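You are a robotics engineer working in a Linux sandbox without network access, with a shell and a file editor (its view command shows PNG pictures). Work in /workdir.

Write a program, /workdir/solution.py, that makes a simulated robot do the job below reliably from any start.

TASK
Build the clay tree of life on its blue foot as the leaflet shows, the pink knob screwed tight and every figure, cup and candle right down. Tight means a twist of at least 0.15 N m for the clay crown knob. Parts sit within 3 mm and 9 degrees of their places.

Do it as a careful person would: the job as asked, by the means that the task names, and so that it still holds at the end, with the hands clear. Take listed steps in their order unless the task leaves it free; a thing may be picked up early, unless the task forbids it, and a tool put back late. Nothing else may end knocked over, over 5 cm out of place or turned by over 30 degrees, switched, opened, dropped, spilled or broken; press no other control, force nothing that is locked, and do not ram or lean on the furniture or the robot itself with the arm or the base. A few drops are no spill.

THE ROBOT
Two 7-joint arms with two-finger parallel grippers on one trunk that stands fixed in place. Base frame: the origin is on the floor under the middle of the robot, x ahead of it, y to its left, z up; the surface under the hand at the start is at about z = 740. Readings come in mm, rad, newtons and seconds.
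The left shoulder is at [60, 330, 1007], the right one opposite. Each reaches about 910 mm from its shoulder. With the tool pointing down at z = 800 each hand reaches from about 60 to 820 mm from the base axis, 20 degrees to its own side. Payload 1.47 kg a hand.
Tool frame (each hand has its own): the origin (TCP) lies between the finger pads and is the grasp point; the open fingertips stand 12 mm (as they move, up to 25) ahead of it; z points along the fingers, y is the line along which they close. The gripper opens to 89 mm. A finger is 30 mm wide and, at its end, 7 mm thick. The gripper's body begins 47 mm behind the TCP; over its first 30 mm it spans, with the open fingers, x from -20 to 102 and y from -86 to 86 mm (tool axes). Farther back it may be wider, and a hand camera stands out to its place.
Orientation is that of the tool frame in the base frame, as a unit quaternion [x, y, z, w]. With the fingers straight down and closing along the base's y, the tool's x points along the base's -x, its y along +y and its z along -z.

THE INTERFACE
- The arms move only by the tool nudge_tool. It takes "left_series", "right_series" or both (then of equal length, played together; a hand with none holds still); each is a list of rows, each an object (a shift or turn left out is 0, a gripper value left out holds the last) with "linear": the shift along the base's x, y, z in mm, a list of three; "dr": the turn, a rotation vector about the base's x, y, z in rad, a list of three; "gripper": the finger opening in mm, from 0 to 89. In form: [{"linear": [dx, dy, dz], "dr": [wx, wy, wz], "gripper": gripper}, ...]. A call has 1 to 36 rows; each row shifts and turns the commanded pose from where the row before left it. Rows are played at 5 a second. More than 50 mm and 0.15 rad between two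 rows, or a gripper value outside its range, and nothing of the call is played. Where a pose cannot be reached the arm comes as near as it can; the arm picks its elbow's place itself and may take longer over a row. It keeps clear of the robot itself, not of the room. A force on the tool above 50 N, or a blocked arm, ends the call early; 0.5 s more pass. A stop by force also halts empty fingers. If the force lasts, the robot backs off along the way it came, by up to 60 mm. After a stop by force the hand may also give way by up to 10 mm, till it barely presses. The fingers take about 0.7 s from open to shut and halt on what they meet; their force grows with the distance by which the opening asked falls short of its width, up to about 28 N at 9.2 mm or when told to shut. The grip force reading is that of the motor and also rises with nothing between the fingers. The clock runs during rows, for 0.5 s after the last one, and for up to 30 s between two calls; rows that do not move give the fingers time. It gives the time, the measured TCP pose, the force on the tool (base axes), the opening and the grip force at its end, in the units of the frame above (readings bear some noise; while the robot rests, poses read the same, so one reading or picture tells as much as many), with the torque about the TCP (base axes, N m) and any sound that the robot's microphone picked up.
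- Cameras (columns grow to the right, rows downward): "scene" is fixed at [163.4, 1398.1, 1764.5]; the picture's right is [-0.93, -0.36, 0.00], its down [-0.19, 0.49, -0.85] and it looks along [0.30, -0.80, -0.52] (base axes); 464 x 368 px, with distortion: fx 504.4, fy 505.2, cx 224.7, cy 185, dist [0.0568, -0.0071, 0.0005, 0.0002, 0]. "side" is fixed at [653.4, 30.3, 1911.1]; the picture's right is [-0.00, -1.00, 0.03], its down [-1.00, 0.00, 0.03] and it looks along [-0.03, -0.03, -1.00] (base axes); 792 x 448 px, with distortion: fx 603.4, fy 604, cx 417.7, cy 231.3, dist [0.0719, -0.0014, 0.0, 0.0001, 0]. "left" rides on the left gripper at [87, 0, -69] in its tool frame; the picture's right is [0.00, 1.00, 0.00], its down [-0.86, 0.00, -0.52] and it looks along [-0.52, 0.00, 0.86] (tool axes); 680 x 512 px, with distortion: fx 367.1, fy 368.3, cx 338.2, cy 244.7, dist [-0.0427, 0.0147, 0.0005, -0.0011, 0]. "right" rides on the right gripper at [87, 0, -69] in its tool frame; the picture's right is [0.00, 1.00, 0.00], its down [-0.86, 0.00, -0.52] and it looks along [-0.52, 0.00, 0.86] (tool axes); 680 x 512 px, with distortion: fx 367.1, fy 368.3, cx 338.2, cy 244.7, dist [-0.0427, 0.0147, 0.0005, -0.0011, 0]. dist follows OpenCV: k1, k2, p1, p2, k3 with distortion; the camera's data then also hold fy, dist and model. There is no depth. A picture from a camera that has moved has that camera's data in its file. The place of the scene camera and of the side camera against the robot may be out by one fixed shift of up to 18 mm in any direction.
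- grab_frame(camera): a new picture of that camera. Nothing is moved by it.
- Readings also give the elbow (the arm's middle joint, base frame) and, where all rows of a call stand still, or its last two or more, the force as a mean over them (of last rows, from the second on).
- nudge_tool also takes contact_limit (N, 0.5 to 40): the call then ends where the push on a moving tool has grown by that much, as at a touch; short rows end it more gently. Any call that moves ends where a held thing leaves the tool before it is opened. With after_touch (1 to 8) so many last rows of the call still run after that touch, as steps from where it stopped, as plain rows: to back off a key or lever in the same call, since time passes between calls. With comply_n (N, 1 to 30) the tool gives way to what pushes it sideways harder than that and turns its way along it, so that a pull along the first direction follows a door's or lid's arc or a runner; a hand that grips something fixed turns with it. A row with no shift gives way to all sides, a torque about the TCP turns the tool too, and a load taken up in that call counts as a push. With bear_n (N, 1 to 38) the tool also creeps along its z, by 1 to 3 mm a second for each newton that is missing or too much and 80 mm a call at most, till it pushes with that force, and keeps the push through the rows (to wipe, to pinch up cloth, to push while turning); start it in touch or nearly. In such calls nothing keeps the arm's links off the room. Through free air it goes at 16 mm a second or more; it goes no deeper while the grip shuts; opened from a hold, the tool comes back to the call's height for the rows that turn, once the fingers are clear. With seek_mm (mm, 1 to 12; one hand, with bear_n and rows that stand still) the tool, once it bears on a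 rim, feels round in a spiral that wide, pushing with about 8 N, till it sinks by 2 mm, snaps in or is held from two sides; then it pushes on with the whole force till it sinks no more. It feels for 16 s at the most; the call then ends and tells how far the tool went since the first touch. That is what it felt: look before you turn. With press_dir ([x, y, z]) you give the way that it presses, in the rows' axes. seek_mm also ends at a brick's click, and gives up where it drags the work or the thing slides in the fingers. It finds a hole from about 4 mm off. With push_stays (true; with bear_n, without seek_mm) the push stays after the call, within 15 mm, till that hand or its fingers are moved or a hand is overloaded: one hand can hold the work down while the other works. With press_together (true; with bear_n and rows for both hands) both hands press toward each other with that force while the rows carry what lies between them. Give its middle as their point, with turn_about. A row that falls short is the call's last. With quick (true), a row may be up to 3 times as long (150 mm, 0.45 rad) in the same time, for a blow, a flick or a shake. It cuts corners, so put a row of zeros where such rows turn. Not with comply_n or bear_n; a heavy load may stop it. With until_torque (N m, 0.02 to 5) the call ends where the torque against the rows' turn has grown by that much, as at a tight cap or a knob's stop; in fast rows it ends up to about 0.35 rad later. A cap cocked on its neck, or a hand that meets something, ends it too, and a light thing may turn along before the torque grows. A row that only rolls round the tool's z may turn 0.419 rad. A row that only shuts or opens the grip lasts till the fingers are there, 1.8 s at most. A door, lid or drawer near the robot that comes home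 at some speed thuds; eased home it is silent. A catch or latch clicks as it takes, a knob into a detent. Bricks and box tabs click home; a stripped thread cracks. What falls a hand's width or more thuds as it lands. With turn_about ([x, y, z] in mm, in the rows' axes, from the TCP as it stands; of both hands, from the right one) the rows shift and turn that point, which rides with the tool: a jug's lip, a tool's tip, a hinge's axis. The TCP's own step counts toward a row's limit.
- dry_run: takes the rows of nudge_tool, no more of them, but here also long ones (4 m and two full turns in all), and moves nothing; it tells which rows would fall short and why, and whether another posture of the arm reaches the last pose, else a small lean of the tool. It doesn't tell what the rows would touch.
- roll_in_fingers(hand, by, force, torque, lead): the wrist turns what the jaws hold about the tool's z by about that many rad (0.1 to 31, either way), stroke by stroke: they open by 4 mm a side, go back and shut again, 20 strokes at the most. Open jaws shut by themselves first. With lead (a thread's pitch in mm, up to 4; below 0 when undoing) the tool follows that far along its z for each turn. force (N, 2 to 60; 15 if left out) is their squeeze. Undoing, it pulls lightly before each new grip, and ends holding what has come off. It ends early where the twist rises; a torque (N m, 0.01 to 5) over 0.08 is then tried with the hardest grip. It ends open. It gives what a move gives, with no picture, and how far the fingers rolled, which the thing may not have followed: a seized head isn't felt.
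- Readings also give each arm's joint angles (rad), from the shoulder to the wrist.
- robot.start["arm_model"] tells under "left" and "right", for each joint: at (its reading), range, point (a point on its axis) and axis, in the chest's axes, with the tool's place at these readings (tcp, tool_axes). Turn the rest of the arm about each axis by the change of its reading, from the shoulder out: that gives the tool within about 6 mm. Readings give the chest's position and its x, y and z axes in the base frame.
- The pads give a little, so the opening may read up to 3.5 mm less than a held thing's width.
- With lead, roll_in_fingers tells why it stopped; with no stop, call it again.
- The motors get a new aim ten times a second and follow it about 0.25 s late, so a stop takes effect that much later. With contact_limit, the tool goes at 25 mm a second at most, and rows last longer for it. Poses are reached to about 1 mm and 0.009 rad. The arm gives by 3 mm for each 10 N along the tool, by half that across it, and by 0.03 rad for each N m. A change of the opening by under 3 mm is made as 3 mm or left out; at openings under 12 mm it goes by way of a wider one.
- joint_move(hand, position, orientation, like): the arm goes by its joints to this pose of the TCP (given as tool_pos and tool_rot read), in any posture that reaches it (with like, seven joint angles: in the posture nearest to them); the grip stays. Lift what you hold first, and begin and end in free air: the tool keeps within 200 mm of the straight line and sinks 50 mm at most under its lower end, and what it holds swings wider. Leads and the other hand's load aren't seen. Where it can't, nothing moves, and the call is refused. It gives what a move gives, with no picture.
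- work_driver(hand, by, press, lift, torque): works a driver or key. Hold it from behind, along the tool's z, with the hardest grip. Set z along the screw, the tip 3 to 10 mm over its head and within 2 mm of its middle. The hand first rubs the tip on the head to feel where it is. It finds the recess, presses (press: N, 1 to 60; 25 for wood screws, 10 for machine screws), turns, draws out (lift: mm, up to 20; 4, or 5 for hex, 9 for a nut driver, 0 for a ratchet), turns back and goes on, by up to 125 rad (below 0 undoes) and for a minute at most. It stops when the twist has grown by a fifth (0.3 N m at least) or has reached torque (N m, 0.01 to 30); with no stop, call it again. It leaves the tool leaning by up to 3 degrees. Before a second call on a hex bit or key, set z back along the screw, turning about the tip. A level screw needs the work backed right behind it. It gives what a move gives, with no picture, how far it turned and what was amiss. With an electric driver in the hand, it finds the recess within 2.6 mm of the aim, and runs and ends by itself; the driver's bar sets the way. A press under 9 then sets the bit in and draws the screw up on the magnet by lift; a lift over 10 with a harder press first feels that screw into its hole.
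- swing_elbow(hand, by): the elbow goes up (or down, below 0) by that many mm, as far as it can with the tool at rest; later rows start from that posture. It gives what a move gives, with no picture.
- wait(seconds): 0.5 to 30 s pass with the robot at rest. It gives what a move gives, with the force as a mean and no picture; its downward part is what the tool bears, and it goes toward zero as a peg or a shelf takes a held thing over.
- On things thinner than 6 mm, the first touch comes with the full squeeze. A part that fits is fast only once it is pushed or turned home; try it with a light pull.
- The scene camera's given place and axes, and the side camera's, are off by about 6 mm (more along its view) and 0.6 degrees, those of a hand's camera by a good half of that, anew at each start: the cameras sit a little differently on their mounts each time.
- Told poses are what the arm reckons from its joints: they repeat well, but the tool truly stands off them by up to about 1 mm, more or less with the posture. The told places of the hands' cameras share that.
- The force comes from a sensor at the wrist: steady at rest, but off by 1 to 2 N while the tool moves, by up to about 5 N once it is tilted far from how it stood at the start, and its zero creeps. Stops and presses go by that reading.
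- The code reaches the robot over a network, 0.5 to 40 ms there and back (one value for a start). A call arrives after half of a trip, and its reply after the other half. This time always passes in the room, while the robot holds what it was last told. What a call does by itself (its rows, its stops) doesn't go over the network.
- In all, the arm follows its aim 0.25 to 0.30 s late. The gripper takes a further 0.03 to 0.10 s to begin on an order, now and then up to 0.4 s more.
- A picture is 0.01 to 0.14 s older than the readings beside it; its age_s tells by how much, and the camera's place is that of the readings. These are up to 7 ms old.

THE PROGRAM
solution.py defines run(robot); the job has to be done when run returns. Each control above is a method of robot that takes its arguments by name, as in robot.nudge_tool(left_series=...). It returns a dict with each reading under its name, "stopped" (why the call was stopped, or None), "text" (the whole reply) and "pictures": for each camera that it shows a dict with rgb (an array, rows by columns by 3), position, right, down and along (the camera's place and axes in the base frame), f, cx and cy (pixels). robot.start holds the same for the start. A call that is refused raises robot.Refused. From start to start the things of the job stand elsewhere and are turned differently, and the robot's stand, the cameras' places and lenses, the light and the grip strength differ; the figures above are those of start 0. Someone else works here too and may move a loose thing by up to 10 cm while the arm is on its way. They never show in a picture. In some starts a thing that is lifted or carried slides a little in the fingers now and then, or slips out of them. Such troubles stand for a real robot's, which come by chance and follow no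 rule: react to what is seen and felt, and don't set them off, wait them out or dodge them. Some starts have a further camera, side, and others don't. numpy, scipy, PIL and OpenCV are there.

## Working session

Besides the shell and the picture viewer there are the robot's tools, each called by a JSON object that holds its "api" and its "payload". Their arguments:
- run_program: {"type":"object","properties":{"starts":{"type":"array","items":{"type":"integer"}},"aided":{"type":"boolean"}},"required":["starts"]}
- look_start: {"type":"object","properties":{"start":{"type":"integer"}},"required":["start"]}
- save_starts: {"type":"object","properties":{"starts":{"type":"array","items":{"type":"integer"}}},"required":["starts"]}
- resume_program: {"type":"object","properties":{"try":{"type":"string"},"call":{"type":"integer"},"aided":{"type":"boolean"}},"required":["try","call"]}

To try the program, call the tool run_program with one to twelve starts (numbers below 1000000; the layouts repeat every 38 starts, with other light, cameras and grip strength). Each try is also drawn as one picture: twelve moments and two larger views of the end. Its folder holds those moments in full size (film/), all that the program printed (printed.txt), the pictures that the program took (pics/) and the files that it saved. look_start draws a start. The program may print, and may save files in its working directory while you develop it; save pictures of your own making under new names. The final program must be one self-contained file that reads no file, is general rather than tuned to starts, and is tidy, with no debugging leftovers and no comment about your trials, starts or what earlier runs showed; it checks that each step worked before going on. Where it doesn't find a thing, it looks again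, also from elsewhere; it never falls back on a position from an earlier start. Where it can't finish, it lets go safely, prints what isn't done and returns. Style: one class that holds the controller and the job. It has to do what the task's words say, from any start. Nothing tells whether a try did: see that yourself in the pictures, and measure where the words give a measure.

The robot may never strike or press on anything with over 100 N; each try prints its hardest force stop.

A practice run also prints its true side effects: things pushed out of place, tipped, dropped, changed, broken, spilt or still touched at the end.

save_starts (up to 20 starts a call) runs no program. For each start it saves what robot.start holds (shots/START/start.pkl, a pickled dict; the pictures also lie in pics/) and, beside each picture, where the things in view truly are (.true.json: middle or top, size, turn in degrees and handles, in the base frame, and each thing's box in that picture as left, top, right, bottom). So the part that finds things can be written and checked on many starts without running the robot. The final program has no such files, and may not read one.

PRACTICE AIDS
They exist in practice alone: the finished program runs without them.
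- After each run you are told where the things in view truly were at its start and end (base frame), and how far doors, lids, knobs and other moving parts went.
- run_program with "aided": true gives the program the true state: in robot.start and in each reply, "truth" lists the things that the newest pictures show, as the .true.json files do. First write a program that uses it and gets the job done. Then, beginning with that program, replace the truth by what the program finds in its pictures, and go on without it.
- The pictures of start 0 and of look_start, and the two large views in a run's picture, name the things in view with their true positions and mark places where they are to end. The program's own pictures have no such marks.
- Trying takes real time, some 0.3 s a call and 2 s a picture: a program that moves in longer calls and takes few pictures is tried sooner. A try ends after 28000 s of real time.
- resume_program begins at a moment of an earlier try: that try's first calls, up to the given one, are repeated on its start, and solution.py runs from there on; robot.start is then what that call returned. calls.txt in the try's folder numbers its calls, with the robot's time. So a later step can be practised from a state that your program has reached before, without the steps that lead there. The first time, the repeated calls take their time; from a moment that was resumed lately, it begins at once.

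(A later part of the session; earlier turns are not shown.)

View /workdir/tmp/g0.png

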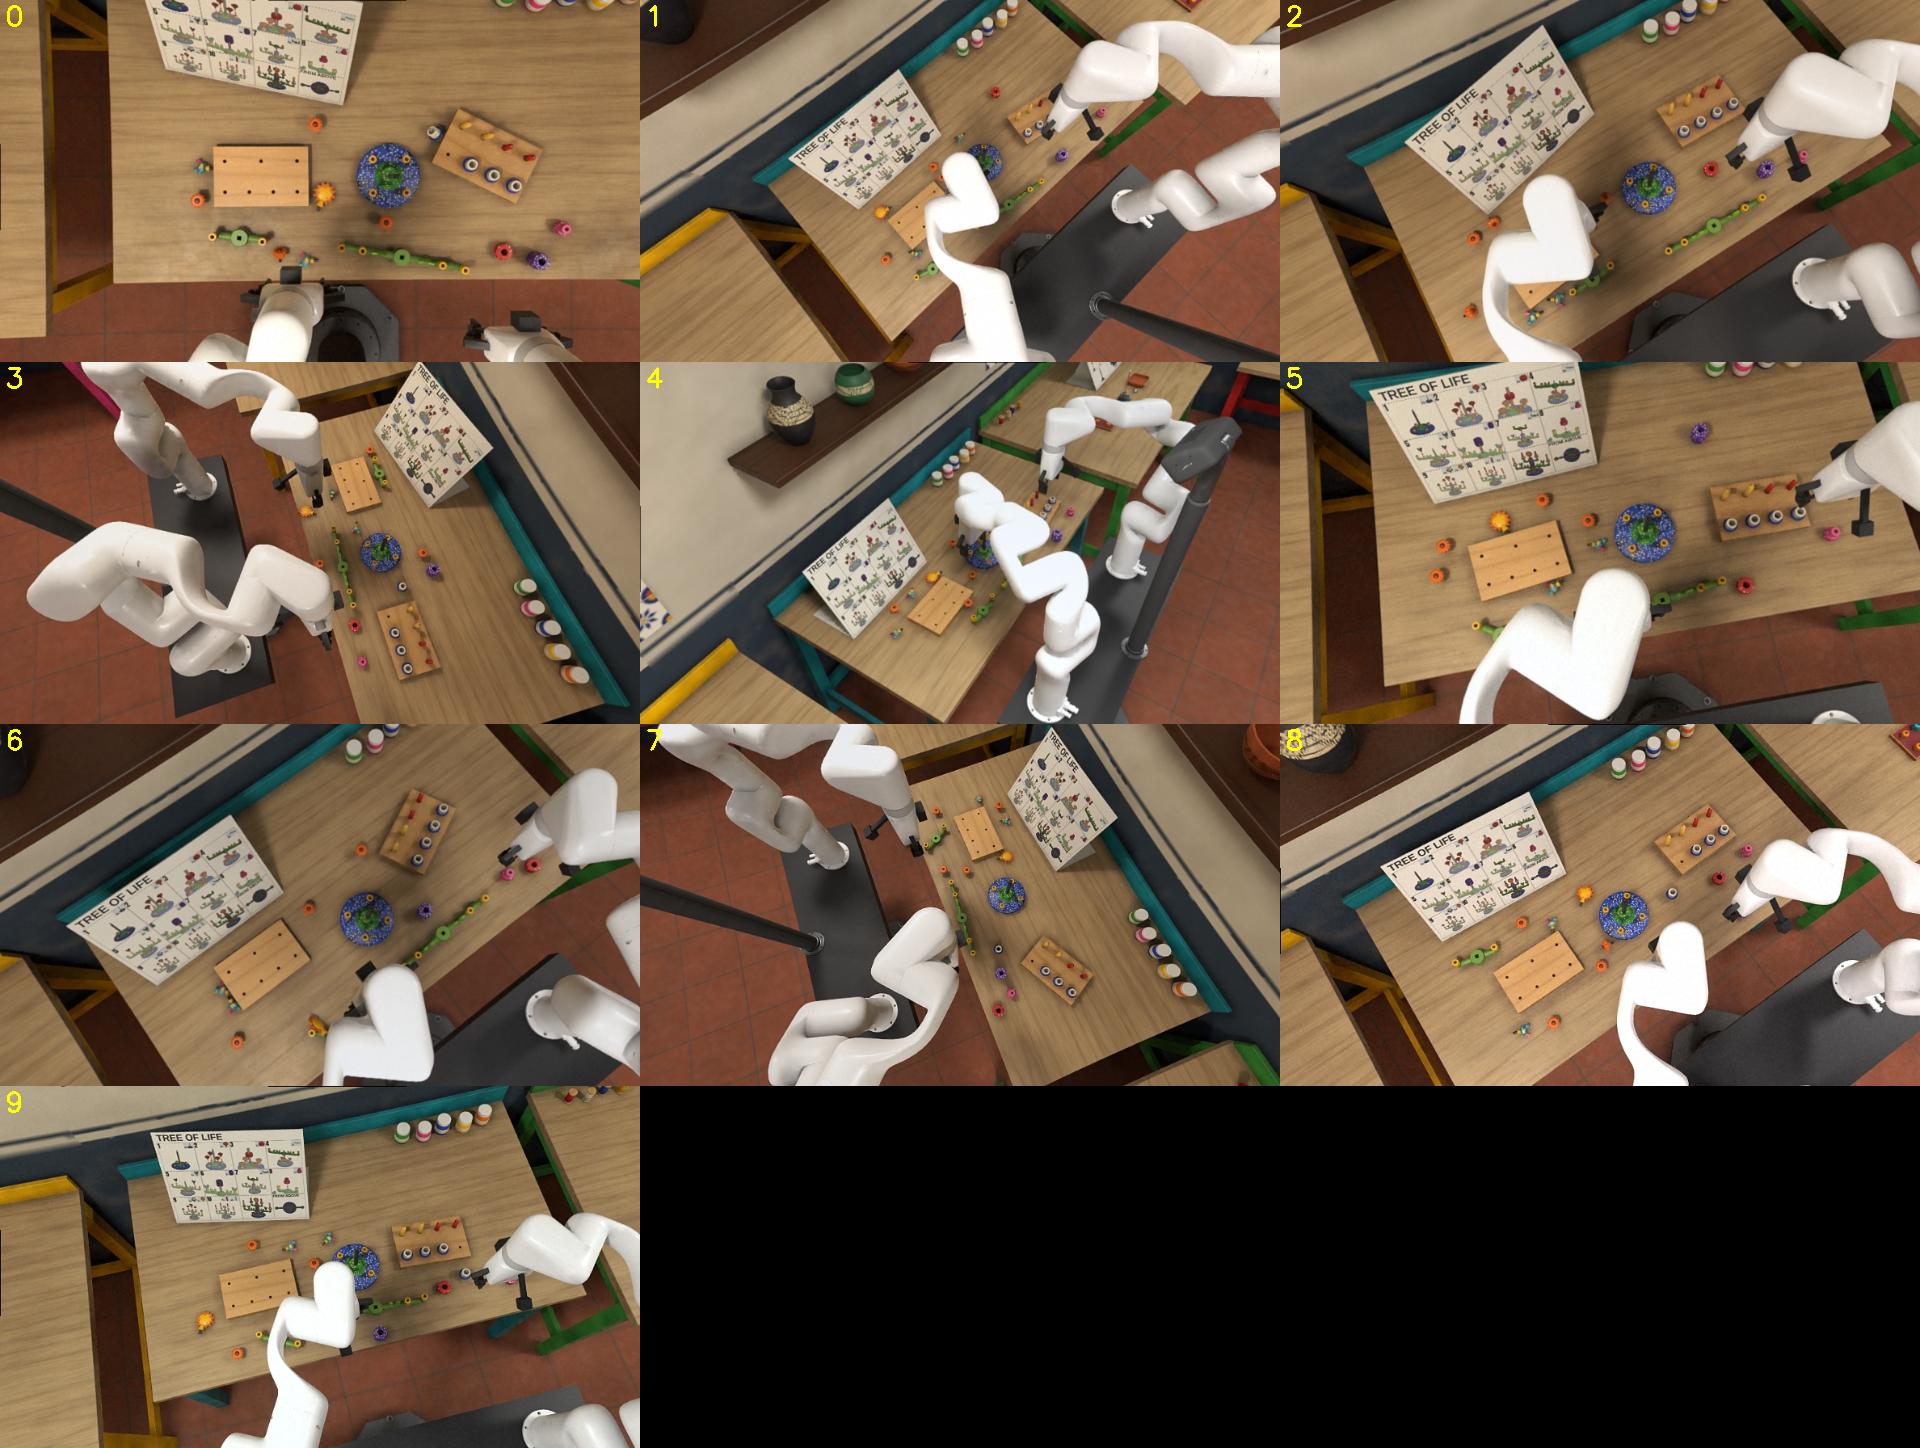

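```bash
cd /workdir; cat > geo.py <<'E'
import numpy as np, cv2, pickle, json
from scipy.spatial.transform import Rotation as Rot
def K(p): return np.array([[p['f'],0,p['cx']],[0,p.get('fy',p['f']),p['cy']],[0,0,1.]])
def Rc(p): return np.array([p['right'],p['down'],p['along']],float)
def ray(p,uv):
    uv=np.asarray(uv,float).reshape(-1,1,2)
    n=cv2.undistortPoints(uv,K(p),np.array(p['dist'],float)).reshape(-1,2)
    d=np.c_[n,np.ones(len(n))]@Rc(p)
    return d/np.linalg.norm(d,axis=1)[:,None]
def onz(p,uv,z):
    d=ray(p,uv); o=np.array(p['position'])
    return o+d*((z-o[2])/d[:,2])[:,None]
def proj(p,X):
    X=(np.asarray(X,float).reshape(-1,3)-p['position'])@Rc(p).T
    return cv2.projectPoints(X,np.zeros(3),np.zeros(3),K(p),np.array(p['dist'],float))[0].reshape(-1,2)
def tri(obs):
    A=np.zeros((3,3));b=np.zeros(3)
    for p,uv in obs:
        d=ray(p,uv)[0];M=np.eye(3)-np.outer(d,d);A+=M;b+=M@np.array(p['position'])
    return np.linalg.solve(A,b)
def start(s): return pickle.load(open(f'/workdir/shots/{s}/start.pkl','rb'))
def load(path):
    p=json.load(open(path[:-4]+'.json')); p['rgb']=cv2.imread(path)[...,::-1].copy()
    for k in ('position','right','down','along','dist'): p[k]=np.array(p[k],float)
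    return p
E
python3 -c "
from geo import *
d=start(0)['pictures']
print(onz(d['side'],[[205,86],[425,129]],742))
print(onz(d['left'],[[275,384]],742))
print(tri([(d['side'],[448,3]),(d['scene'],[112,125])]))
print(onz(d['scene'],[[105,268],[180,190]],742))
for s in range(38):
    t=json.load(open(f'shots/{s}/pics/000_side.true.json'))['things']
    print(s,' '.join(f\"{x['name'].split()[-1][:4]}{x['tilt']}\" for x in sorted(t,key=lambda x:x['name']) if x['tilt']))
"
```

```text
[[893.31579606 400.85605642 742.        ]
 [816.16167053 -14.23118221 742.        ]]
[[827.58804062   7.96337855 742.        ]]
[1038.31716559   -4.2197425  1002.8236132 ]
[[928.72954205 418.68288094 742.        ]
 [907.04661048 -69.58338016 742.        ]]
0 cup49 mari61
1 
2 mari61 mari61
3 
4 
5 
6 
7 
8 mari84
9 mari180
10 
11 
12 mari162
13 mari84
14 cup180
15 
16 
17 
18 
19 
20 
21 mari162
22 
23 
24 mari162
25 mari180
26 mari61
27 mari61
28 cup109
29 mari162
30 mari84
31 mari162
32 mari61
33 
34 
35 mari61
36 
37 
```

```bash
cd /workdir; cat > dev.py <<'E'
import numpy as np, cv2, pickle, time
from scipy.spatial.transform import Rotation as Rot
CAM_P=np.array([87.,0,-69]); CAM_R=np.array([[0,1,0],[-0.856,0,-0.517],[-0.517,0,0.856]]).T
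DOWN=np.array([[-1,0,0],[0,1,0],[0,0,-1.]])
def Rz(a): return Rot.from_euler('z',a,degrees=True).as_matrix()
def Ry(a): return Rot.from_euler('y',a,degrees=True).as_matrix()
def Rx(a): return Rot.from_euler('x',a,degrees=True).as_matrix()
class D:
    def __init__(s,robot):
        s.r=robot; s.st=robot.start; s.shots=[]
    def pose(s,h):
        return np.array(s.st[h+'_tool_pos'],float),Rot.from_quat(s.st[h+'_tool_rot']).as_matrix()
    def rows(s,h,p,R,step=45,astep=0.14,g=None):
        p0,R0=s.pose(h); dp=np.array(p,float)-p0; dr=Rot.from_matrix(R@R0.T).as_rotvec()
        n=max(1,int(np.ceil(max(np.linalg.norm(dp)/step,np.linalg.norm(dr)/astep))))
        row={'linear':list(map(float,dp/n)),'dr':list(map(float,dr/n))}
        if g is not None: row['gripper']=g
        return [dict(row) for _ in range(n)]
    def nudge(s,h,rows,**k):
        s.st=s.r.nudge_tool(**{h+'_series':rows},**k); return s.st
    def move(s,h,p,R,step=45,astep=0.14,g=None,**k):
        rows=s.rows(h,p,R,step,astep,g)
        while rows:
            s.nudge(h,rows[:36],**k); rows=rows[36:]
            if s.st['stopped']: break
        p1,R1=s.pose(h)
        print(h,'move',np.round(p,1),'err',np.round(p1-p,1),round(np.degrees(Rot.from_matrix(R@R1.T).magnitude()),2),'F',s.st[h+'_wrist_force'],'w',s.st[h+'_width'],s.st['stopped'],'t',s.st['t'])
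        return s.st
    def grab(s,c,tag=''):
        r=s.r.grab_frame(camera=c); p=r['pictures'][c]; p['tag']=tag;p['cam']=c
        if c in('left','right'): p['tool']=s.pose(c); p['width']=s.st[c+'_width']
        s.shots.append(p); return p
    def campose(s,target,along,dist,down):
        a=np.array(along,float);a/=np.linalg.norm(a)
        d=np.array(down,float);d-=a*(d@a);d/=np.linalg.norm(d)
        C=np.c_[np.cross(d,a),d,a]; R=C@np.linalg.inv(CAM_R)
        R=Rot.from_matrix(R).as_matrix()
        return np.array(target)-a*dist-R@CAM_P,R
    def save(s,name='shots.pkl'): pickle.dump(s.shots,open(name,'wb'))
E
cat > solution.py <<'E'
import sys; sys.path.insert(0,'/workdir')
from dev import *
import os
def run(robot):
    print(os.getcwd(), dir(robot))
    d=D(robot)
    c=np.array([930,180,870.]); n=np.array([0.8,-0.15,-0.55])
    p,R=d.campose(c,n,400,[0,0,1])
    r=d.move('left',p,R); print(r['text'], r.keys(), r['pictures'].keys())
    d.grab('left')
    n/=np.linalg.norm(n); u=np.array([0.18,0.98,0]); v=np.cross(n,u)
    for j in (1,-1):
      for i in ((-1,0,1) if j==1 else (1,0,-1)):
        p,R=d.campose(c+u*130*i+v*60*j,n,230,[0,0,1])
        d.move('left',p,R); d.grab('left')
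    d.save()
E
```

```text
(no output)
```

{"api": "run_program", "payload": {"starts": [0], "aided": true}}

```text
start 0: the program ran to its end; ended at 11 s after 14 calls; force stops 0; side effects: none; picture: runs/003_start0/film.png
truly, at the start (base frame, mm): short trunk bead middle [469.0, -371.0, 751.0], turned 129.0 degrees; wide clay bough middle [458.0, -130.0, 765.0], turned -101.0 degrees; tall trunk bead middle [450.0, -448.0, 762.0], turned -148.0 degrees; narrow clay bough middle [507.0, 252.0, 764.0], turned -96.0 degrees; clay marigold middle [770.0, 72.0, 759.0], turned 63.0 degrees; clay candle cup middle [749.0, -212.0, 754.0], turned 79.0 degrees; long candle middle [764.0, -271.0, 783.0], turned -116.0 degrees; clay marigold middle [541.0, -92.0, 759.0], turned 0.0 degrees; clay candle cup middle [675.0, -289.0, 767.0], turned -116.0 degrees; long candle middle [739.0, -321.0, 783.0], turned -116.0 degrees; clay marigold middle [463.0, 159.0, 751.0], turned -104.0 degrees; clay candle cup middle [650.0, -339.0, 767.0], turned -116.0 degrees; short candle middle [715.0, -371.0, 773.0], turned -116.0 degrees; clay marigold middle [595.0, 345.0, 759.0], turned -107.0 degrees; clay candle cup middle [625.0, -389.0, 767.0], turned -116.0 degrees; short candle middle [690.0, -421.0, 773.0], turned -116.0 degrees
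truly, at the end (base frame, mm): short trunk bead middle [469.0, -371.0, 751.0], turned 129.0 degrees; wide clay bough middle [458.0, -130.0, 765.0], turned -101.0 degrees; tall trunk bead middle [450.0, -448.0, 762.0], turned -148.0 degrees; narrow clay bough middle [507.0, 252.0, 764.0], turned -96.0 degrees; clay marigold middle [770.0, 72.0, 759.0], turned 63.0 degrees; clay candle cup middle [749.0, -212.0, 754.0], turned 79.0 degrees; long candle middle [764.0, -271.0, 783.0], turned -116.0 degrees; clay marigold middle [541.0, -92.0, 759.0], turned 0.0 degrees; clay candle cup middle [675.0, -289.0, 767.0], turned -116.0 degrees; long candle middle [739.0, -321.0, 783.0], turned -116.0 degrees; clay marigold middle [463.0, 159.0, 751.0], turned -104.0 degrees; clay candle cup middle [650.0, -339.0, 767.0], turned -116.0 degrees; short candle middle [715.0, -371.0, 773.0], turned -116.0 degrees; clay marigold middle [595.0, 345.0, 759.0], turned -107.0 degrees; clay candle cup middle [625.0, -389.0, 767.0], turned -116.0 degrees; short candle middle [690.0, -421.0, 773.0], turned -116.0 degrees
/workdir/runs/003_start0 ['Refused', '__class__', '__copy__', '__deepcopy__', '__delattr__', '__dict__', '__dir__', '__doc__', '__eq__', '__firstlineno__', '__format__', '__ge__', '__getattr__', '__getattribute__', '__getstate__', '__gt__', '__hash__', '__init__', '__init_subclass__', '__le__', '__lt__', '__module__', '__ne__', '__new__', '__reduce__', '__reduce_ex__', '__repr__', '__setattr__', '__sizeof__', '__static_attributes__', '__str__', '__subclasshook__', '__weakref__', '_answer', '_n', 'start']
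left move [ 710.3  221.2 1067.8] err [ 0.2 -1.1  2.2] 0.24 F [-0.3, -0.7, 0.8] w 88.7 None t 2.0
t: 2.0
left_tool_pos: [710.5, 220.1, 1070.0]
left_tool_rot: [0.089, 0.972, -0.021, 0.215]
left_wrist_force: [-0.3, -0.7, 0.8]
left_torque: [0.07, -0.02, 0.05]
left_width: 88.7
left_gripper_force: 0.0
left_joint angles: [-0.199, 0.321, 0.436, 1.525, -0.171, 0.892, -3.056]
left_elbow: [199.1, 335.0, 1270.2]
right_tool_pos: [383.9, -258.4, 1059.7]
right_tool_rot: [0.0, 1.0, 0.0, 0.001]
right_wrist_force: [0.2, -0.1, -0.1]
right_torque: [0.01, 0.03, 0.0]
right_width: 88.7
right_gripper_force: 0.2
right_joint angles: [1.274, -0.763, -0.728, 2.217, -0.478, 1.545, -2.426]
right_elbow: [43.0, -507.2, 1246.0]
left joints allow a turn about the tool's z of: [0.0, -6.283]
chest position: [0.0, -0.0, 1006.9]
chest axes: [[1.0, 0.0001, 0.0], [-0.0001, 1.0, 0.0001], [0.0, -0.0001, 1.0]] dict_keys(['stopped', 'text', 't', 'left_tool_pos', 'left_tool_rot', 'left_wrist_force', 'left_torque', 'left_width', 'left_gripper_force', 'left_joint angles', 'left_elbow', 'right_tool_pos', 'right_tool_rot', 'right_wrist_force', 'right_torque', 'right_width', 'right_gripper_force', 'right_joint angles', 'right_elbow', "left joints allow a turn about the tool's z of", 'chest position', 'chest axes', 'truth', 'pictures']) dict_keys([])
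left move [ 858.3   61.8 1022.2] err [-46.   49.4  11.7] 0.25 F [-0.3, -0.5, -0.2] w 88.7 None t 4.2
left move [ 881.7  189.2 1022.2] err [-67.5 -73.9  10.7] 0.25 F [-0.7, -0.5, -0.1] w 88.7 None t 5.1
left move [ 905.1  316.6 1022.2] err [ -86.4 -189.6    9.2] 0.37 F [-0.3, -0.1, -0.2] w 88.7 None t 5.9
left move [839.3 328.7 923.1] err [ 0.1 -0.5 -0.3] 0.43 F [-0.7, -0.5, 0.2] w 88.7 None t 8.6
left move [815.9 201.3 923.1] err [ 0.6 -1.3  1. ] 0.42 F [-0.5, -1.1, 0.3] w 88.7 None t 9.9
left move [792.5  73.9 923.1] err [-1.  -1.7 -0.5] 0.32 F [-1.2, -1.2, 0.0] w 88.7 None t 11.3
```

```bash
cd /workdir; ls runs/003_start0 runs/003_start0/*/; cat runs/003_start0/calls.txt | cut -c1-200
```

```text
runs/003_start0:
calls.txt
film
film.png
pics
printed.txt
shots.pkl
solution.py

runs/003_start0/film/:
00_0s.png
01_0s.png
02_5s.png
03_5s.png
04_5s.png
05_5s.png
06_11s.png
07_11s.png
08_11s.png
09_11s.png
10_11s.png
11_11s.png

runs/003_start0/pics/:
000_left.json
000_left.png
000_right.json
000_right.png
000_scene.json
000_scene.png
000_side.json
000_side.png
002_left.json
002_left.png
004_left.json
004_left.png
007_left.json
007_left.png
009_left.json
009_left.png
011_left.json
011_left.png
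013_left.json
013_left.png
016_left.json
016_left.png
1 2.0 s nudge_tool
2 2.0 s grab_frame
3 4.2 s nudge_tool
4 4.2 s grab_frame
5 5.1 s nudge_tool
6 5.1 s grab_frame
7 5.9 s nudge_tool
8 5.9 s grab_frame
9 8.6 s nudge_tool
10 8.6 s grab_frame
11 9.9 s nudge_tool
12 9.9 s grab_frame
13 11.3 s nudge_tool
14 11.3 s grab_frame
```

View /workdir/runs/003_start0/pics/002_left.png

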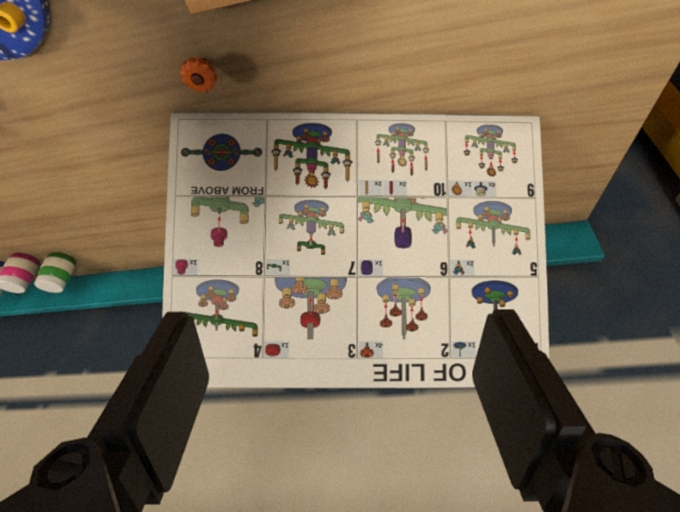

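View /workdir/runs/003_start0/pics/013_left.png

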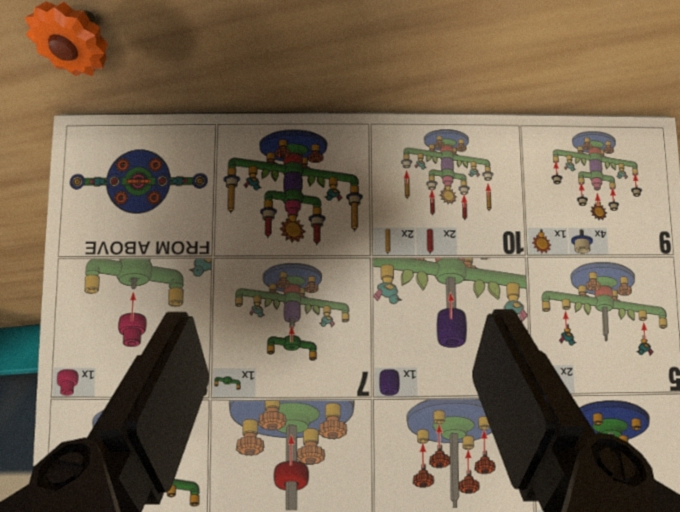

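```bash
cd /workdir; python3 -c "
import cv2,numpy as np
P='runs/003_start0/pics/'
ims=[cv2.imread(P+n+'_left.png')[::-1,::-1] for n in ['009','011','013','016']]
cv2.imwrite('tmp/a.png',cv2.resize(np.vstack([np.hstack(ims[:2]),np.hstack(ims[2:])]),None,fx=1.4,fy=1.4,interpolation=cv2.INTER_CUBIC))
"
```

```text
(no output)
```

View /workdir/tmp/a.png

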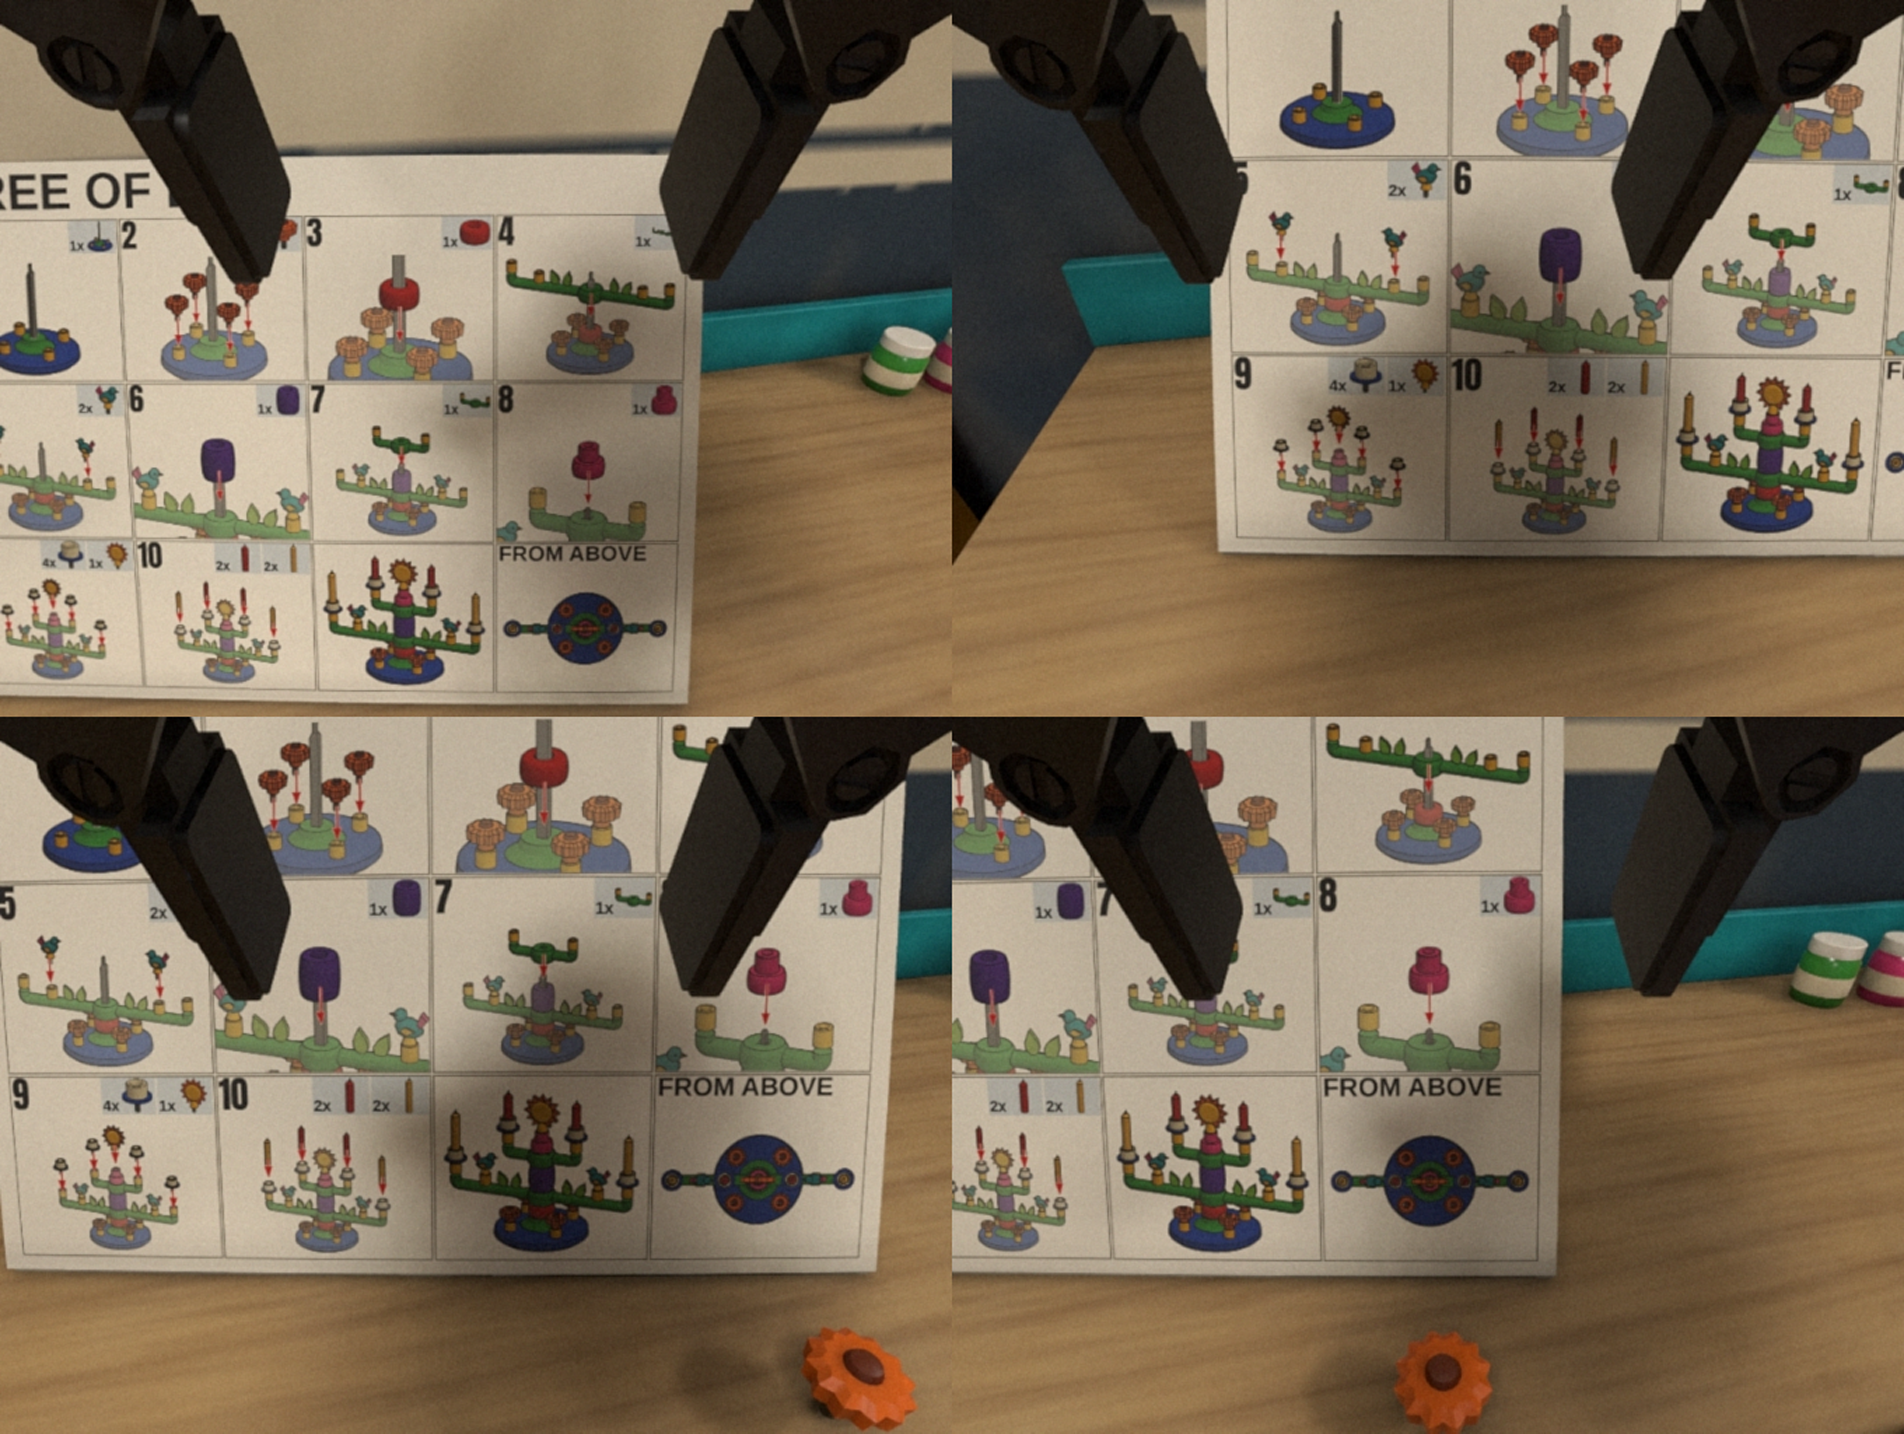

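```bash
cd /workdir
cat > solution.py <<'E'
import sys; sys.path.insert(0,'/workdir')
from dev import *
def run(robot):
    d=D(robot)
    print(robot.dry_run(left_series=[{'linear':[500,0,0]}]))
    def view(h,c,az,el,dist,tag):
        a=np.array([np.cos(np.radians(az))*np.cos(np.radians(el)),np.sin(np.radians(az))*np.cos(np.radians(el)),-np.sin(np.radians(el))])
        dn=np.array([np.cos(np.radians(az))*np.sin(np.radians(el)),np.sin(np.radians(az))*np.sin(np.radians(el)),np.cos(np.radians(el))])
        p,R=d.campose(c,a,dist,dn)
        d.move(h,p,R); d.grab(h,tag)
    def up(h,z=1000):
        p,R=d.pose(h); d.move(h,[p[0],p[1],z],R)
    foot=[655,-98,790]
    d.move('left',[450,330,1050],DOWN)
    for az,el,dist in [(0,59,300),(0,85,290),(-45,70,290),(-90,59,300),(30,50,300),(60,59,300)]:
        view('right',foot,az,el,dist,'foot')
    for az,el,dist in [(0,40,260),(30,35,260)]:
        view('right',foot,az,el,dist,'foot')
    up('right')
    for name,c in [('wide',[458,-130,760]),('wideR',[438,-230,760]),('beads',[470,-420,760]),('knob',[520,-510,755]),('rack',[680,-360,785]),('cup',[749,-212,760])]:
        for az,el,dist in [(0,59,185),(0,88,185),(-40,45,200),(30,38,210)]:
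            if name in('cup','wide'): dist+=25
            view('right',c,az,el,dist,name)
        up('right',960)
    up('right');d.move('right',[400,-450,1050],DOWN)
    for name,c in [('bird',[452,100,755]),('narrow',[507,252,760]),('bird2',[650,335,765]),('sun',[610,50,755]),('mari',[770,72,760])]:
        for az,el,dist in [(0,59,175),(0,88,175),(60,45,185),(-15,35,200)]:
            view('left',c,az,el,dist,name)
        up('left',960)
    d.save()
E
```

```text
(no output)
```

{"api": "run_program", "payload": {"starts": [0]}}

```text
start 0: the program ran to its end; ended at 131 s after 120 calls; force stops 0; side effects: none; picture: runs/004_start0/film.png
truly, at the start (base frame, mm): short trunk bead middle [469.0, -371.0, 751.0], turned 129.0 degrees; wide clay bough middle [458.0, -130.0, 765.0], turned -101.0 degrees; tall trunk bead middle [450.0, -448.0, 762.0], turned -148.0 degrees; narrow clay bough middle [507.0, 252.0, 764.0], turned -96.0 degrees; clay marigold middle [770.0, 72.0, 759.0], turned 63.0 degrees; clay candle cup middle [749.0, -212.0, 754.0], turned 79.0 degrees; long candle middle [764.0, -271.0, 783.0], turned -116.0 degrees; clay marigold middle [541.0, -92.0, 759.0], turned 0.0 degrees; clay candle cup middle [675.0, -289.0, 767.0], turned -116.0 degrees; long candle middle [739.0, -321.0, 783.0], turned -116.0 degrees; clay marigold middle [463.0, 159.0, 751.0], turned -104.0 degrees; clay candle cup middle [650.0, -339.0, 767.0], turned -116.0 degrees; short candle middle [715.0, -371.0, 773.0], turned -116.0 degrees; clay marigold middle [595.0, 345.0, 759.0], turned -107.0 degrees; clay candle cup middle [625.0, -389.0, 767.0], turned -116.0 degrees; short candle middle [690.0, -421.0, 773.0], turned -116.0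 degrees
truly, at the end (base frame, mm): short trunk bead middle [469.0, -371.0, 751.0], turned 129.0 degrees; wide clay bough middle [458.0, -130.0, 765.0], turned -101.0 degrees; tall trunk bead middle [450.0, -448.0, 762.0], turned -148.0 degrees; narrow clay bough middle [507.0, 252.0, 764.0], turned -96.0 degrees; clay marigold middle [770.0, 72.0, 759.0], turned 63.0 degrees; clay candle cup middle [749.0, -212.0, 754.0], turned 79.0 degrees; long candle middle [764.0, -271.0, 783.0], turned -116.0 degrees; clay marigold middle [541.0, -92.0, 759.0], turned 0.0 degrees; clay candle cup middle [675.0, -289.0, 767.0], turned -116.0 degrees; long candle middle [739.0, -321.0, 783.0], turned -116.0 degrees; clay marigold middle [463.0, 159.0, 751.0], turned -104.0 degrees; clay candle cup middle [650.0, -339.0, 767.0], turned -116.0 degrees; short candle middle [715.0, -371.0, 773.0], turned -116.0 degrees; clay marigold middle [595.0, 345.0, 759.0], turned -107.0 degrees; clay candle cup middle [625.0, -389.0, 767.0], turned -116.0 degrees; short candle middle [690.0, -421.0, 773.0], turned -116.0 degrees
4, 0.1, 0.6] w 88.7 None t 78.5
right move [ 400 -450 1050] err [0.6 0.8 0.6] 0.57 F [0.4, 0.0, 0.1] w 88.7 None t 80.6
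left move [448.7 100.  835.8] err [-0.   0.9  0.5] 0.13 F [-0.3, -0.1, 0.2] w 88.7 None t 83.4
left move [488.3 100.  827.3] err [-0.3 -1.3 -0.7] 0.13 F [0.4, 0.8, 1.0] w 88.7 None t 85.6
left move [437.1  74.2 839.7] err [ 0.9  0.9 -0.1] 0.3 F [0.1, 0.0, 0.2] w 88.7 None t 88.2
left move [397.6 114.6 841.8] err [-0.6 -1.7 -0.6] 0.22 F [-0.2, -0.4, 0.0] w 88.7 None t 90.8
left move [397.  112.9 960. ] err [ 0.8 -0.5  0.2] 0.11 F [-0.4, -0.2, 0.1] w 88.7 None t 92.8
left move [503.7 252.  840.8] err [ 0.3  0.7 -0.1] 0.31 F [-0.3, 0.3, 0.5] w 88.7 None t 94.5
left move [543.3 252.  832.3] err [-0.8  0.4  0.7] 0.38 F [0.4, 0.8, 0.3] w 88.7 None t 96.7
left move [492.1 226.2 844.7] err [0.1 0.1 0.2] 0.44 F [-0.1, -0.3, 0.4] w 88.7 None t 100.1
left move [452.6 266.6 846.8] err [ 0.2 -1.1 -0.9] 0.12 F [-0.2, -0.3, 0.0] w 88.7 None t 102.7
left move [452.8 265.5 960. ] err [-0.4  0.7 -0.1] 0.11 F [-0.2, -0.2, 0.1] w 88.7 None t 103.9
left move [646.7 335.  845.8] err [ 0.9 -0.3  1.1] 0.24 F [0.0, -0.1, 0.8] w 88.7 None t 105.9
left move [686.3 335.  837.3] err [-9.5  0.   1.7] 6.87 F [0.0, 0.9, 0.7] w 88.7 None t 107.5
left move [635.1 309.2 849.7] err [ 0.4 -0.3 -0.4] 0.55 F [-0.3, -0.7, 0.8] w 88.7 None t 110.0
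left move [595.6 349.6 851.8] err [0.1 0.4 0.9] 0.64 F [-0.2, -0.4, 0.1] w 88.7 None t 112.8
left move [595.7 350.  960. ] err [-0.2 -0.4 -0.2] 0.6 F [-0.3, -0.1, 0.0] w 88.7 None t 114.1
left move [606.7  50.  835.8] err [0.2 0.2 0.7] 0.36 F [-0.2, 0.2, 0.5] w 88.7 None t 117.1
left move [646.3  50.  827.3] err [-19.6  -0.7   4.5] 13.62 F [-0.2, -0.4, 0.3] w 88.7 None t 118.3
left move [595.1  24.2 839.7] err [ 1.2  0.7 -0.1] 0.47 F [-0.2, 0.1, 0.6] w 88.7 None t 121.5
left move [555.6  64.6 841.8] err [-1.4  0.2 -0.5] 0.47 F [-0.7, 0.1, 0.3] w 88.7 None t 124.1
left move [554.2  64.8 960. ] err [ 0.2 -0.2  0.2] 0.3 F [-0.5, -0.2, -0.1] w 88.7 None t 125.3
left move [766.7  72.  840.8] err [-40.2  -0.9  21.8] 5.12 F [0.1, 0.3, 0.2] w 88.7 None t 127.0
left move [806.3  72.  832.3] err [-79.7  -0.9  30.5] 33.48 F [-0.2, 0.2, 0.4] w 88.7 None t 127.8
left move [755.1  46.2 844.7] err [-27.6  23.8  16.8] 59.47 F [-0.3, 0.0, 0.5] w 88.7 None t 128.5
left move [715.6  86.6 846.8] err [-0.1 -0.6  0.2] 0.35 F [-0.9, -0.4, 0.3] w 88.7 None t 129.9
left move [715.5  86.  960. ] err [ 0.   0.4 -0.3] 0.27 F [-0.3, -0.5, 0.0] w 88.7 None t 131.1
```

```bash
cd /workdir; head -c 5200 runs/004_start0/printed.txt | cut -c1-330; cat > sheet.py <<'E'
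import pickle,cv2,numpy as np,sys
def sheet(ims,cols,path,scale=1):
    h=max(i.shape[0] for i in ims);w=max(i.shape[1] for i in ims)
    ims=[np.pad(i,((0,h-i.shape[0]),(0,w-i.shape[1]),(0,0))) for i in ims]
    while len(ims)%cols: ims.append(ims[0]*0)
    g=np.vstack([np.hstack(ims[i:i+cols]) for i in range(0,len(ims),cols)])
    if scale!=1: g=cv2.resize(g,None,fx=scale,fy=scale,interpolation=cv2.INTER_CUBIC if scale>1 else cv2.INTER_AREA)
    cv2.imwrite(path,g[...,::-1])
def lab(im,t):
    im=np.ascontiguousarray(im).copy(); cv2.putText(im,str(t),(3,14),0,0.5,(255,255,0),1); return im
E
python3 -c "
from sheet import *
S=pickle.load(open('runs/004_start0/shots.pkl','rb'))
print([(i,s['tag']) for i,s in enumerate(S)])
sheet([lab(s['rgb'][::-1,::-1][110:420,170:510],i) for i,s in enumerate(S[:8])],4,'tmp/a.png',1.45)
"
```

```text
{'stopped': None, 'text': 'left hand would fall short: row 1 (row 1: the arm is stretched; short by 267.0 mm and 0.0 rad; no clear posture reaches the last pose from here)', 'left hand would fall short': 'row 1 (row 1: the arm is stretched; short by 267.0 mm and 0.0 rad; no clear posture reaches the last pose from here)', 'pictu
left move [ 450  330 1050] err [ 0.3 -0.1 -0.6] 0.11 F [-0.2, 0.1, 0.1] w 88.7 None t 1.8
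right move [587.3 -98.  978. ] err [ 1.  -0.8  0. ] 0.35 F [0.3, -0.2, 0.4] w 88.7 None t 3.8
right move [677.4 -98.  978.6] err [-40.9  -0.5  -0.5] 12.0 F [-0.1, 0.0, -0.5] w 88.7 None t 5.2
right move [635.8 -78.8 978. ] err [-0.4  1.1  0.1] 0.21 F [-0.2, 0.1, 0.3] w 88.7 None t 7.0
right move [655.  -30.3 978. ] err [ 0.4 -1.2 -0.5] 0.35 F [-0.3, -0.2, 0.2] w 88.7 None t 8.8
right move [ 571.7 -146.1  965.1] err [0.1 1.1 0.1] 0.38 F [0.2, 0.2, 0.3] w 88.7 None t 13.6
right move [ 621.2 -156.6  978. ] err [-12.1   1.6  -3.7] 7.78 F [0.2, -0.2, 0.0] w 88.7 None t 15.4
right move [560.5 -98.  920. ] err [ 0.2 -0.4  0.9] 0.35 F [0.3, -0.1, 0.9] w 88.7 None t 18.2
right move [ 563.6 -150.7  911.2] err [-0.3  0.5 -0.5] 0.23 F [0.2, 0.6, 1.1] w 88.7 None t 19.6
right move [ 563.3 -150.2 1000. ] err [ 0.4 -0.8 -0.4] 0.4 F [0.4, 0.6, 0.8] w 88.7 None t 20.6
right move [ 436.7 -130.   870.8] err [-0.4  0.4 -0. ] 0.53 F [0.1, 0.0, -0.3] w 88.7 None t 22.2
right move [ 493.1 -130.   867.2] err [ 0.  -0.3  0.1] 0.4 F [0.4, -0.6, -0.9] w 88.7 None t 23.7
right move [413.5 -92.7 873. ] err [-0.3 -0.5 -0.4] 0.09 F [0.2, -0.7, 0.5] w 88.7 None t 25.9
right move [ 389.3 -169.7  871.2] err [-1.   0.9  0.4] 0.14 F [0.3, 0.5, 0.8] w 88.7 None t 28.3
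right move [ 388.3 -168.8  960. ] err [ 1.1  0.  -0.7] 0.16 F [0.3, 0.7, 0.8] w 88.7 None t 29.2
right move [ 429.6 -230.   849.4] err [-0.4  0.1 -0.3] 0.5 F [0.1, -0.5, -0.1] w 88.7 None t 30.8
right move [ 473.9 -230.   842.3] err [ 0.1 -0.3  1.1] 0.24 F [0.5, -0.5, -1.2] w 88.7 None t 32.2
right move [ 407.  -204.   855.3] err [-0.3 -0.4 -0.7] 0.56 F [0.2, -0.7, 0.4] w 88.7 None t 34.4
right move [ 386.4 -259.8  855.8] err [-1.1  0.8 -0.1] 0.62 F [0.5, 0.4, 0.8] w 88.7 None t 36.8
right move [ 385.3 -259.   960. ] err [ 0.6 -0.5  0.3] 0.25 F [0.6, 0.4, 0.8] w 88.7 None t 38.0
right move [ 461.6 -420.   849.4] err [-0.3  0.2 -0.5] 0.55 F [0.2, -0.1, -0.1] w 88.7 None t 39.5
right move [ 505.9 -420.   842.3] err [0.4 0.1 0. ] 0.46 F [0.6, -0.5, -1.0] w 88.7 None t 40.9
right move [ 439.  -394.   855.3] err [-0.1  0.  -0.5] 0.28 F [0.3, -0.7, 0.4] w 88.7 None t 43.1
right move [ 418.4 -449.8  855.8] err [ 1.2  4.3 -0.3] 5.77 F [0.6, 0.4, 0.8] w 88.7 None t 45.5
right move [ 419.6 -445.5  960. ] err [ 0.2  0.1 -0.2] 0.11 F [0.4, 0.4, 1.0] w 88.7 None t 47.5
right move [ 511.6 -510.   844.4] err [-0.2 -0.1 -0.5] 0.26 F [0.6, 0.4, -0.1] w 88.7 None t 48.9
right move [ 555.9 -510.   837.3] err [-0.5 -1.2  0.7] 0.24 F [0.2, -0.6, -0.9] w 88.7 None t 51.1
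right move [ 489.  -484.   850.3] err [ 1.1  0.7 -0.7] 0.52 F [0.1, -0.7, 0.4] w 88.7 None t 54.2
right move [ 468.4 -539.8  850.8] err [ 4.2 11.3 -0.4] 14.91 F [0.3, 0.3, 0.8] w 88.7 None t 56.4
right move [ 472.6 -528.5  960. ] err [0.4 0.9 0.1] 0.11 F [0.5, 0.2, 0.7] w 88.7 None t 57.5
right move [ 671.6 -360.   874.4] err [-0.6 -2.  -0.4] 0.4 F [0.3, -0.2, -0.2] w 88.7 None t 60.3
right move [ 715.9 -360.   867.3] err [-20.6  -1.2   3.5] 12.81 F [0.4, 0.4, -0.8] w 88.7 None t 61.8
right move [ 649.  -334.   880.3] err [ 1.   1.9 -0.1] 0.36 F [0.2, -0.6, 0.4] w 88.7 None t 64.6
right move [ 628.4 -389.8  880.8] err [0.  0.3 0.8] 0.38 F [0.3, 0.2, 0.6] w 88.7 None t 67.0
right move [ 628.4 -389.5  960. ] err [ 0.4  0.2 -0.5] 0.11 F [0.4, 0.5, 0.6] w 88.7 None t 68.0
right move [ 727.7 -212.   870.8] err [-0.5  1.1  0.3] 0.47 F [0.3, -0.1, 0.0] w 88.7 None t 70.5
right move [ 784.1 -212.   867.2] err [-47.    2.6   2.2] 23.29 F [0.2, -0.4, -0.3] w 88.7 None t 71.5
right move [ 704.5 -174.7  873. ] err [ 0.6 -3.3  0.6] 0.43 F [0.1, -0.7, 0.5] w 88.7 None t 74.2
right move [ 680.3 -251.7  871.2] err [ 0.2 -0.3  0.3] 0.38 F [0.3, 0.5, 0.8] w 88.7 None t 76.7
right move [ 680.5 -252.   960. ] err [ 0.   0.9 -0.1] 0.38 F [0.6, 0.1, 1.3] w 88.7 None t 77.7
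right move [ 680.5 -251.1 1000. ] err [-0.2 -1.1 -0.8] 0.11 F [0.4, 0.1, 0.6] w 88.7 None t 78.5
right move [ 400 -450 1050] err [0.6 0.8 0.6] 0.57 F [0.4, 0.0, 0.1] w 88.7 None t 80.6
left move [448.7 100.  835.8] err [-0.   0.9  0.5] 0.13 F [-0.3, -0.1, 0.2] w 88.7 None t 83.4
left move [488.3 100.  827.3] err [-0.3 -1.3 -0.7] 0.13 F [0.4, 0.8, 1.0] w 88.7 None t 85.6
left move [437.1  74.2 839.7] err [ 0.9  0.9 -0.1] 0.3 F [0.1, 0.0, 0.2] w 88.7 None t 88.2
left move [397.6 114.6 841.8] err [-0.6 -1.7 -0.6] 0.22 F [-0.2, -0.4, 0.0] w 88.7 None t 90.8
left move [397.  112.9 960. ] err [ 0.8 -0.5  0.2] 0.11 F [-0.4, -0.2, 0.1] w 88.7 None t 92.8
left move [503.7 252.  840.8] err [ 0.3  0.7 -0.1] 0.31 F [-0.3, 0.3, 0.5] w 88.7 None t 94.5
left move [543.3 252.  832.3] err [-0.8  0.4  0.7] 0.38 F [0.4, 0.8, 0.3] w 88.7 None t 96.7
left move [492.1 226.2 844.7] err [0.1 0.1 0.2] 0.44 F [-0.1, -0.3, 0.4] w 88.7 None t 100.1
left move [452.6 266.6 846.8] err [ 0.2 -
[(0, 'foot'), (1, 'foot'), (2, 'foot'), (3, 'foot'), (4, 'foot'), (5, 'foot'), (6, 'foot'), (7, 'foot'), (8, 'wide'), (9, 'wide'), (10, 'wide'), (11, 'wide'), (12, 'wideR'), (13, 'wideR'), (14, 'wideR'), (15, 'wideR'), (16, 'beads'), (17, 'beads'), (18, 'beads'), (19, 'beads'), (20, 'knob'), (21, 'knob'), (22, 'knob'), (23, 'knob'), (24, 'rack'), (25, 'rack'), (26, 'rack'), (27, 'rack'), (28, 'cup'), (29, 'cup'), (30, 'cup'), (31, 'cup'), (32, 'bird'), (33, 'bird'), (34, 'bird'), (35, 'bird'), (36, 'narrow'), (37, 'narrow'), (38, 'narrow'), (39, 'narrow'), (40, 'bird2'), (41, 'bird2'), (42, 'bird2'), (43, 'bird2'), (44, 'sun'), (45, 'sun'), (46, 'sun'), (47, 'sun'), (48, 'mari'), (49, 'mari'), (50, 'mari'), (51, 'mari')]
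```

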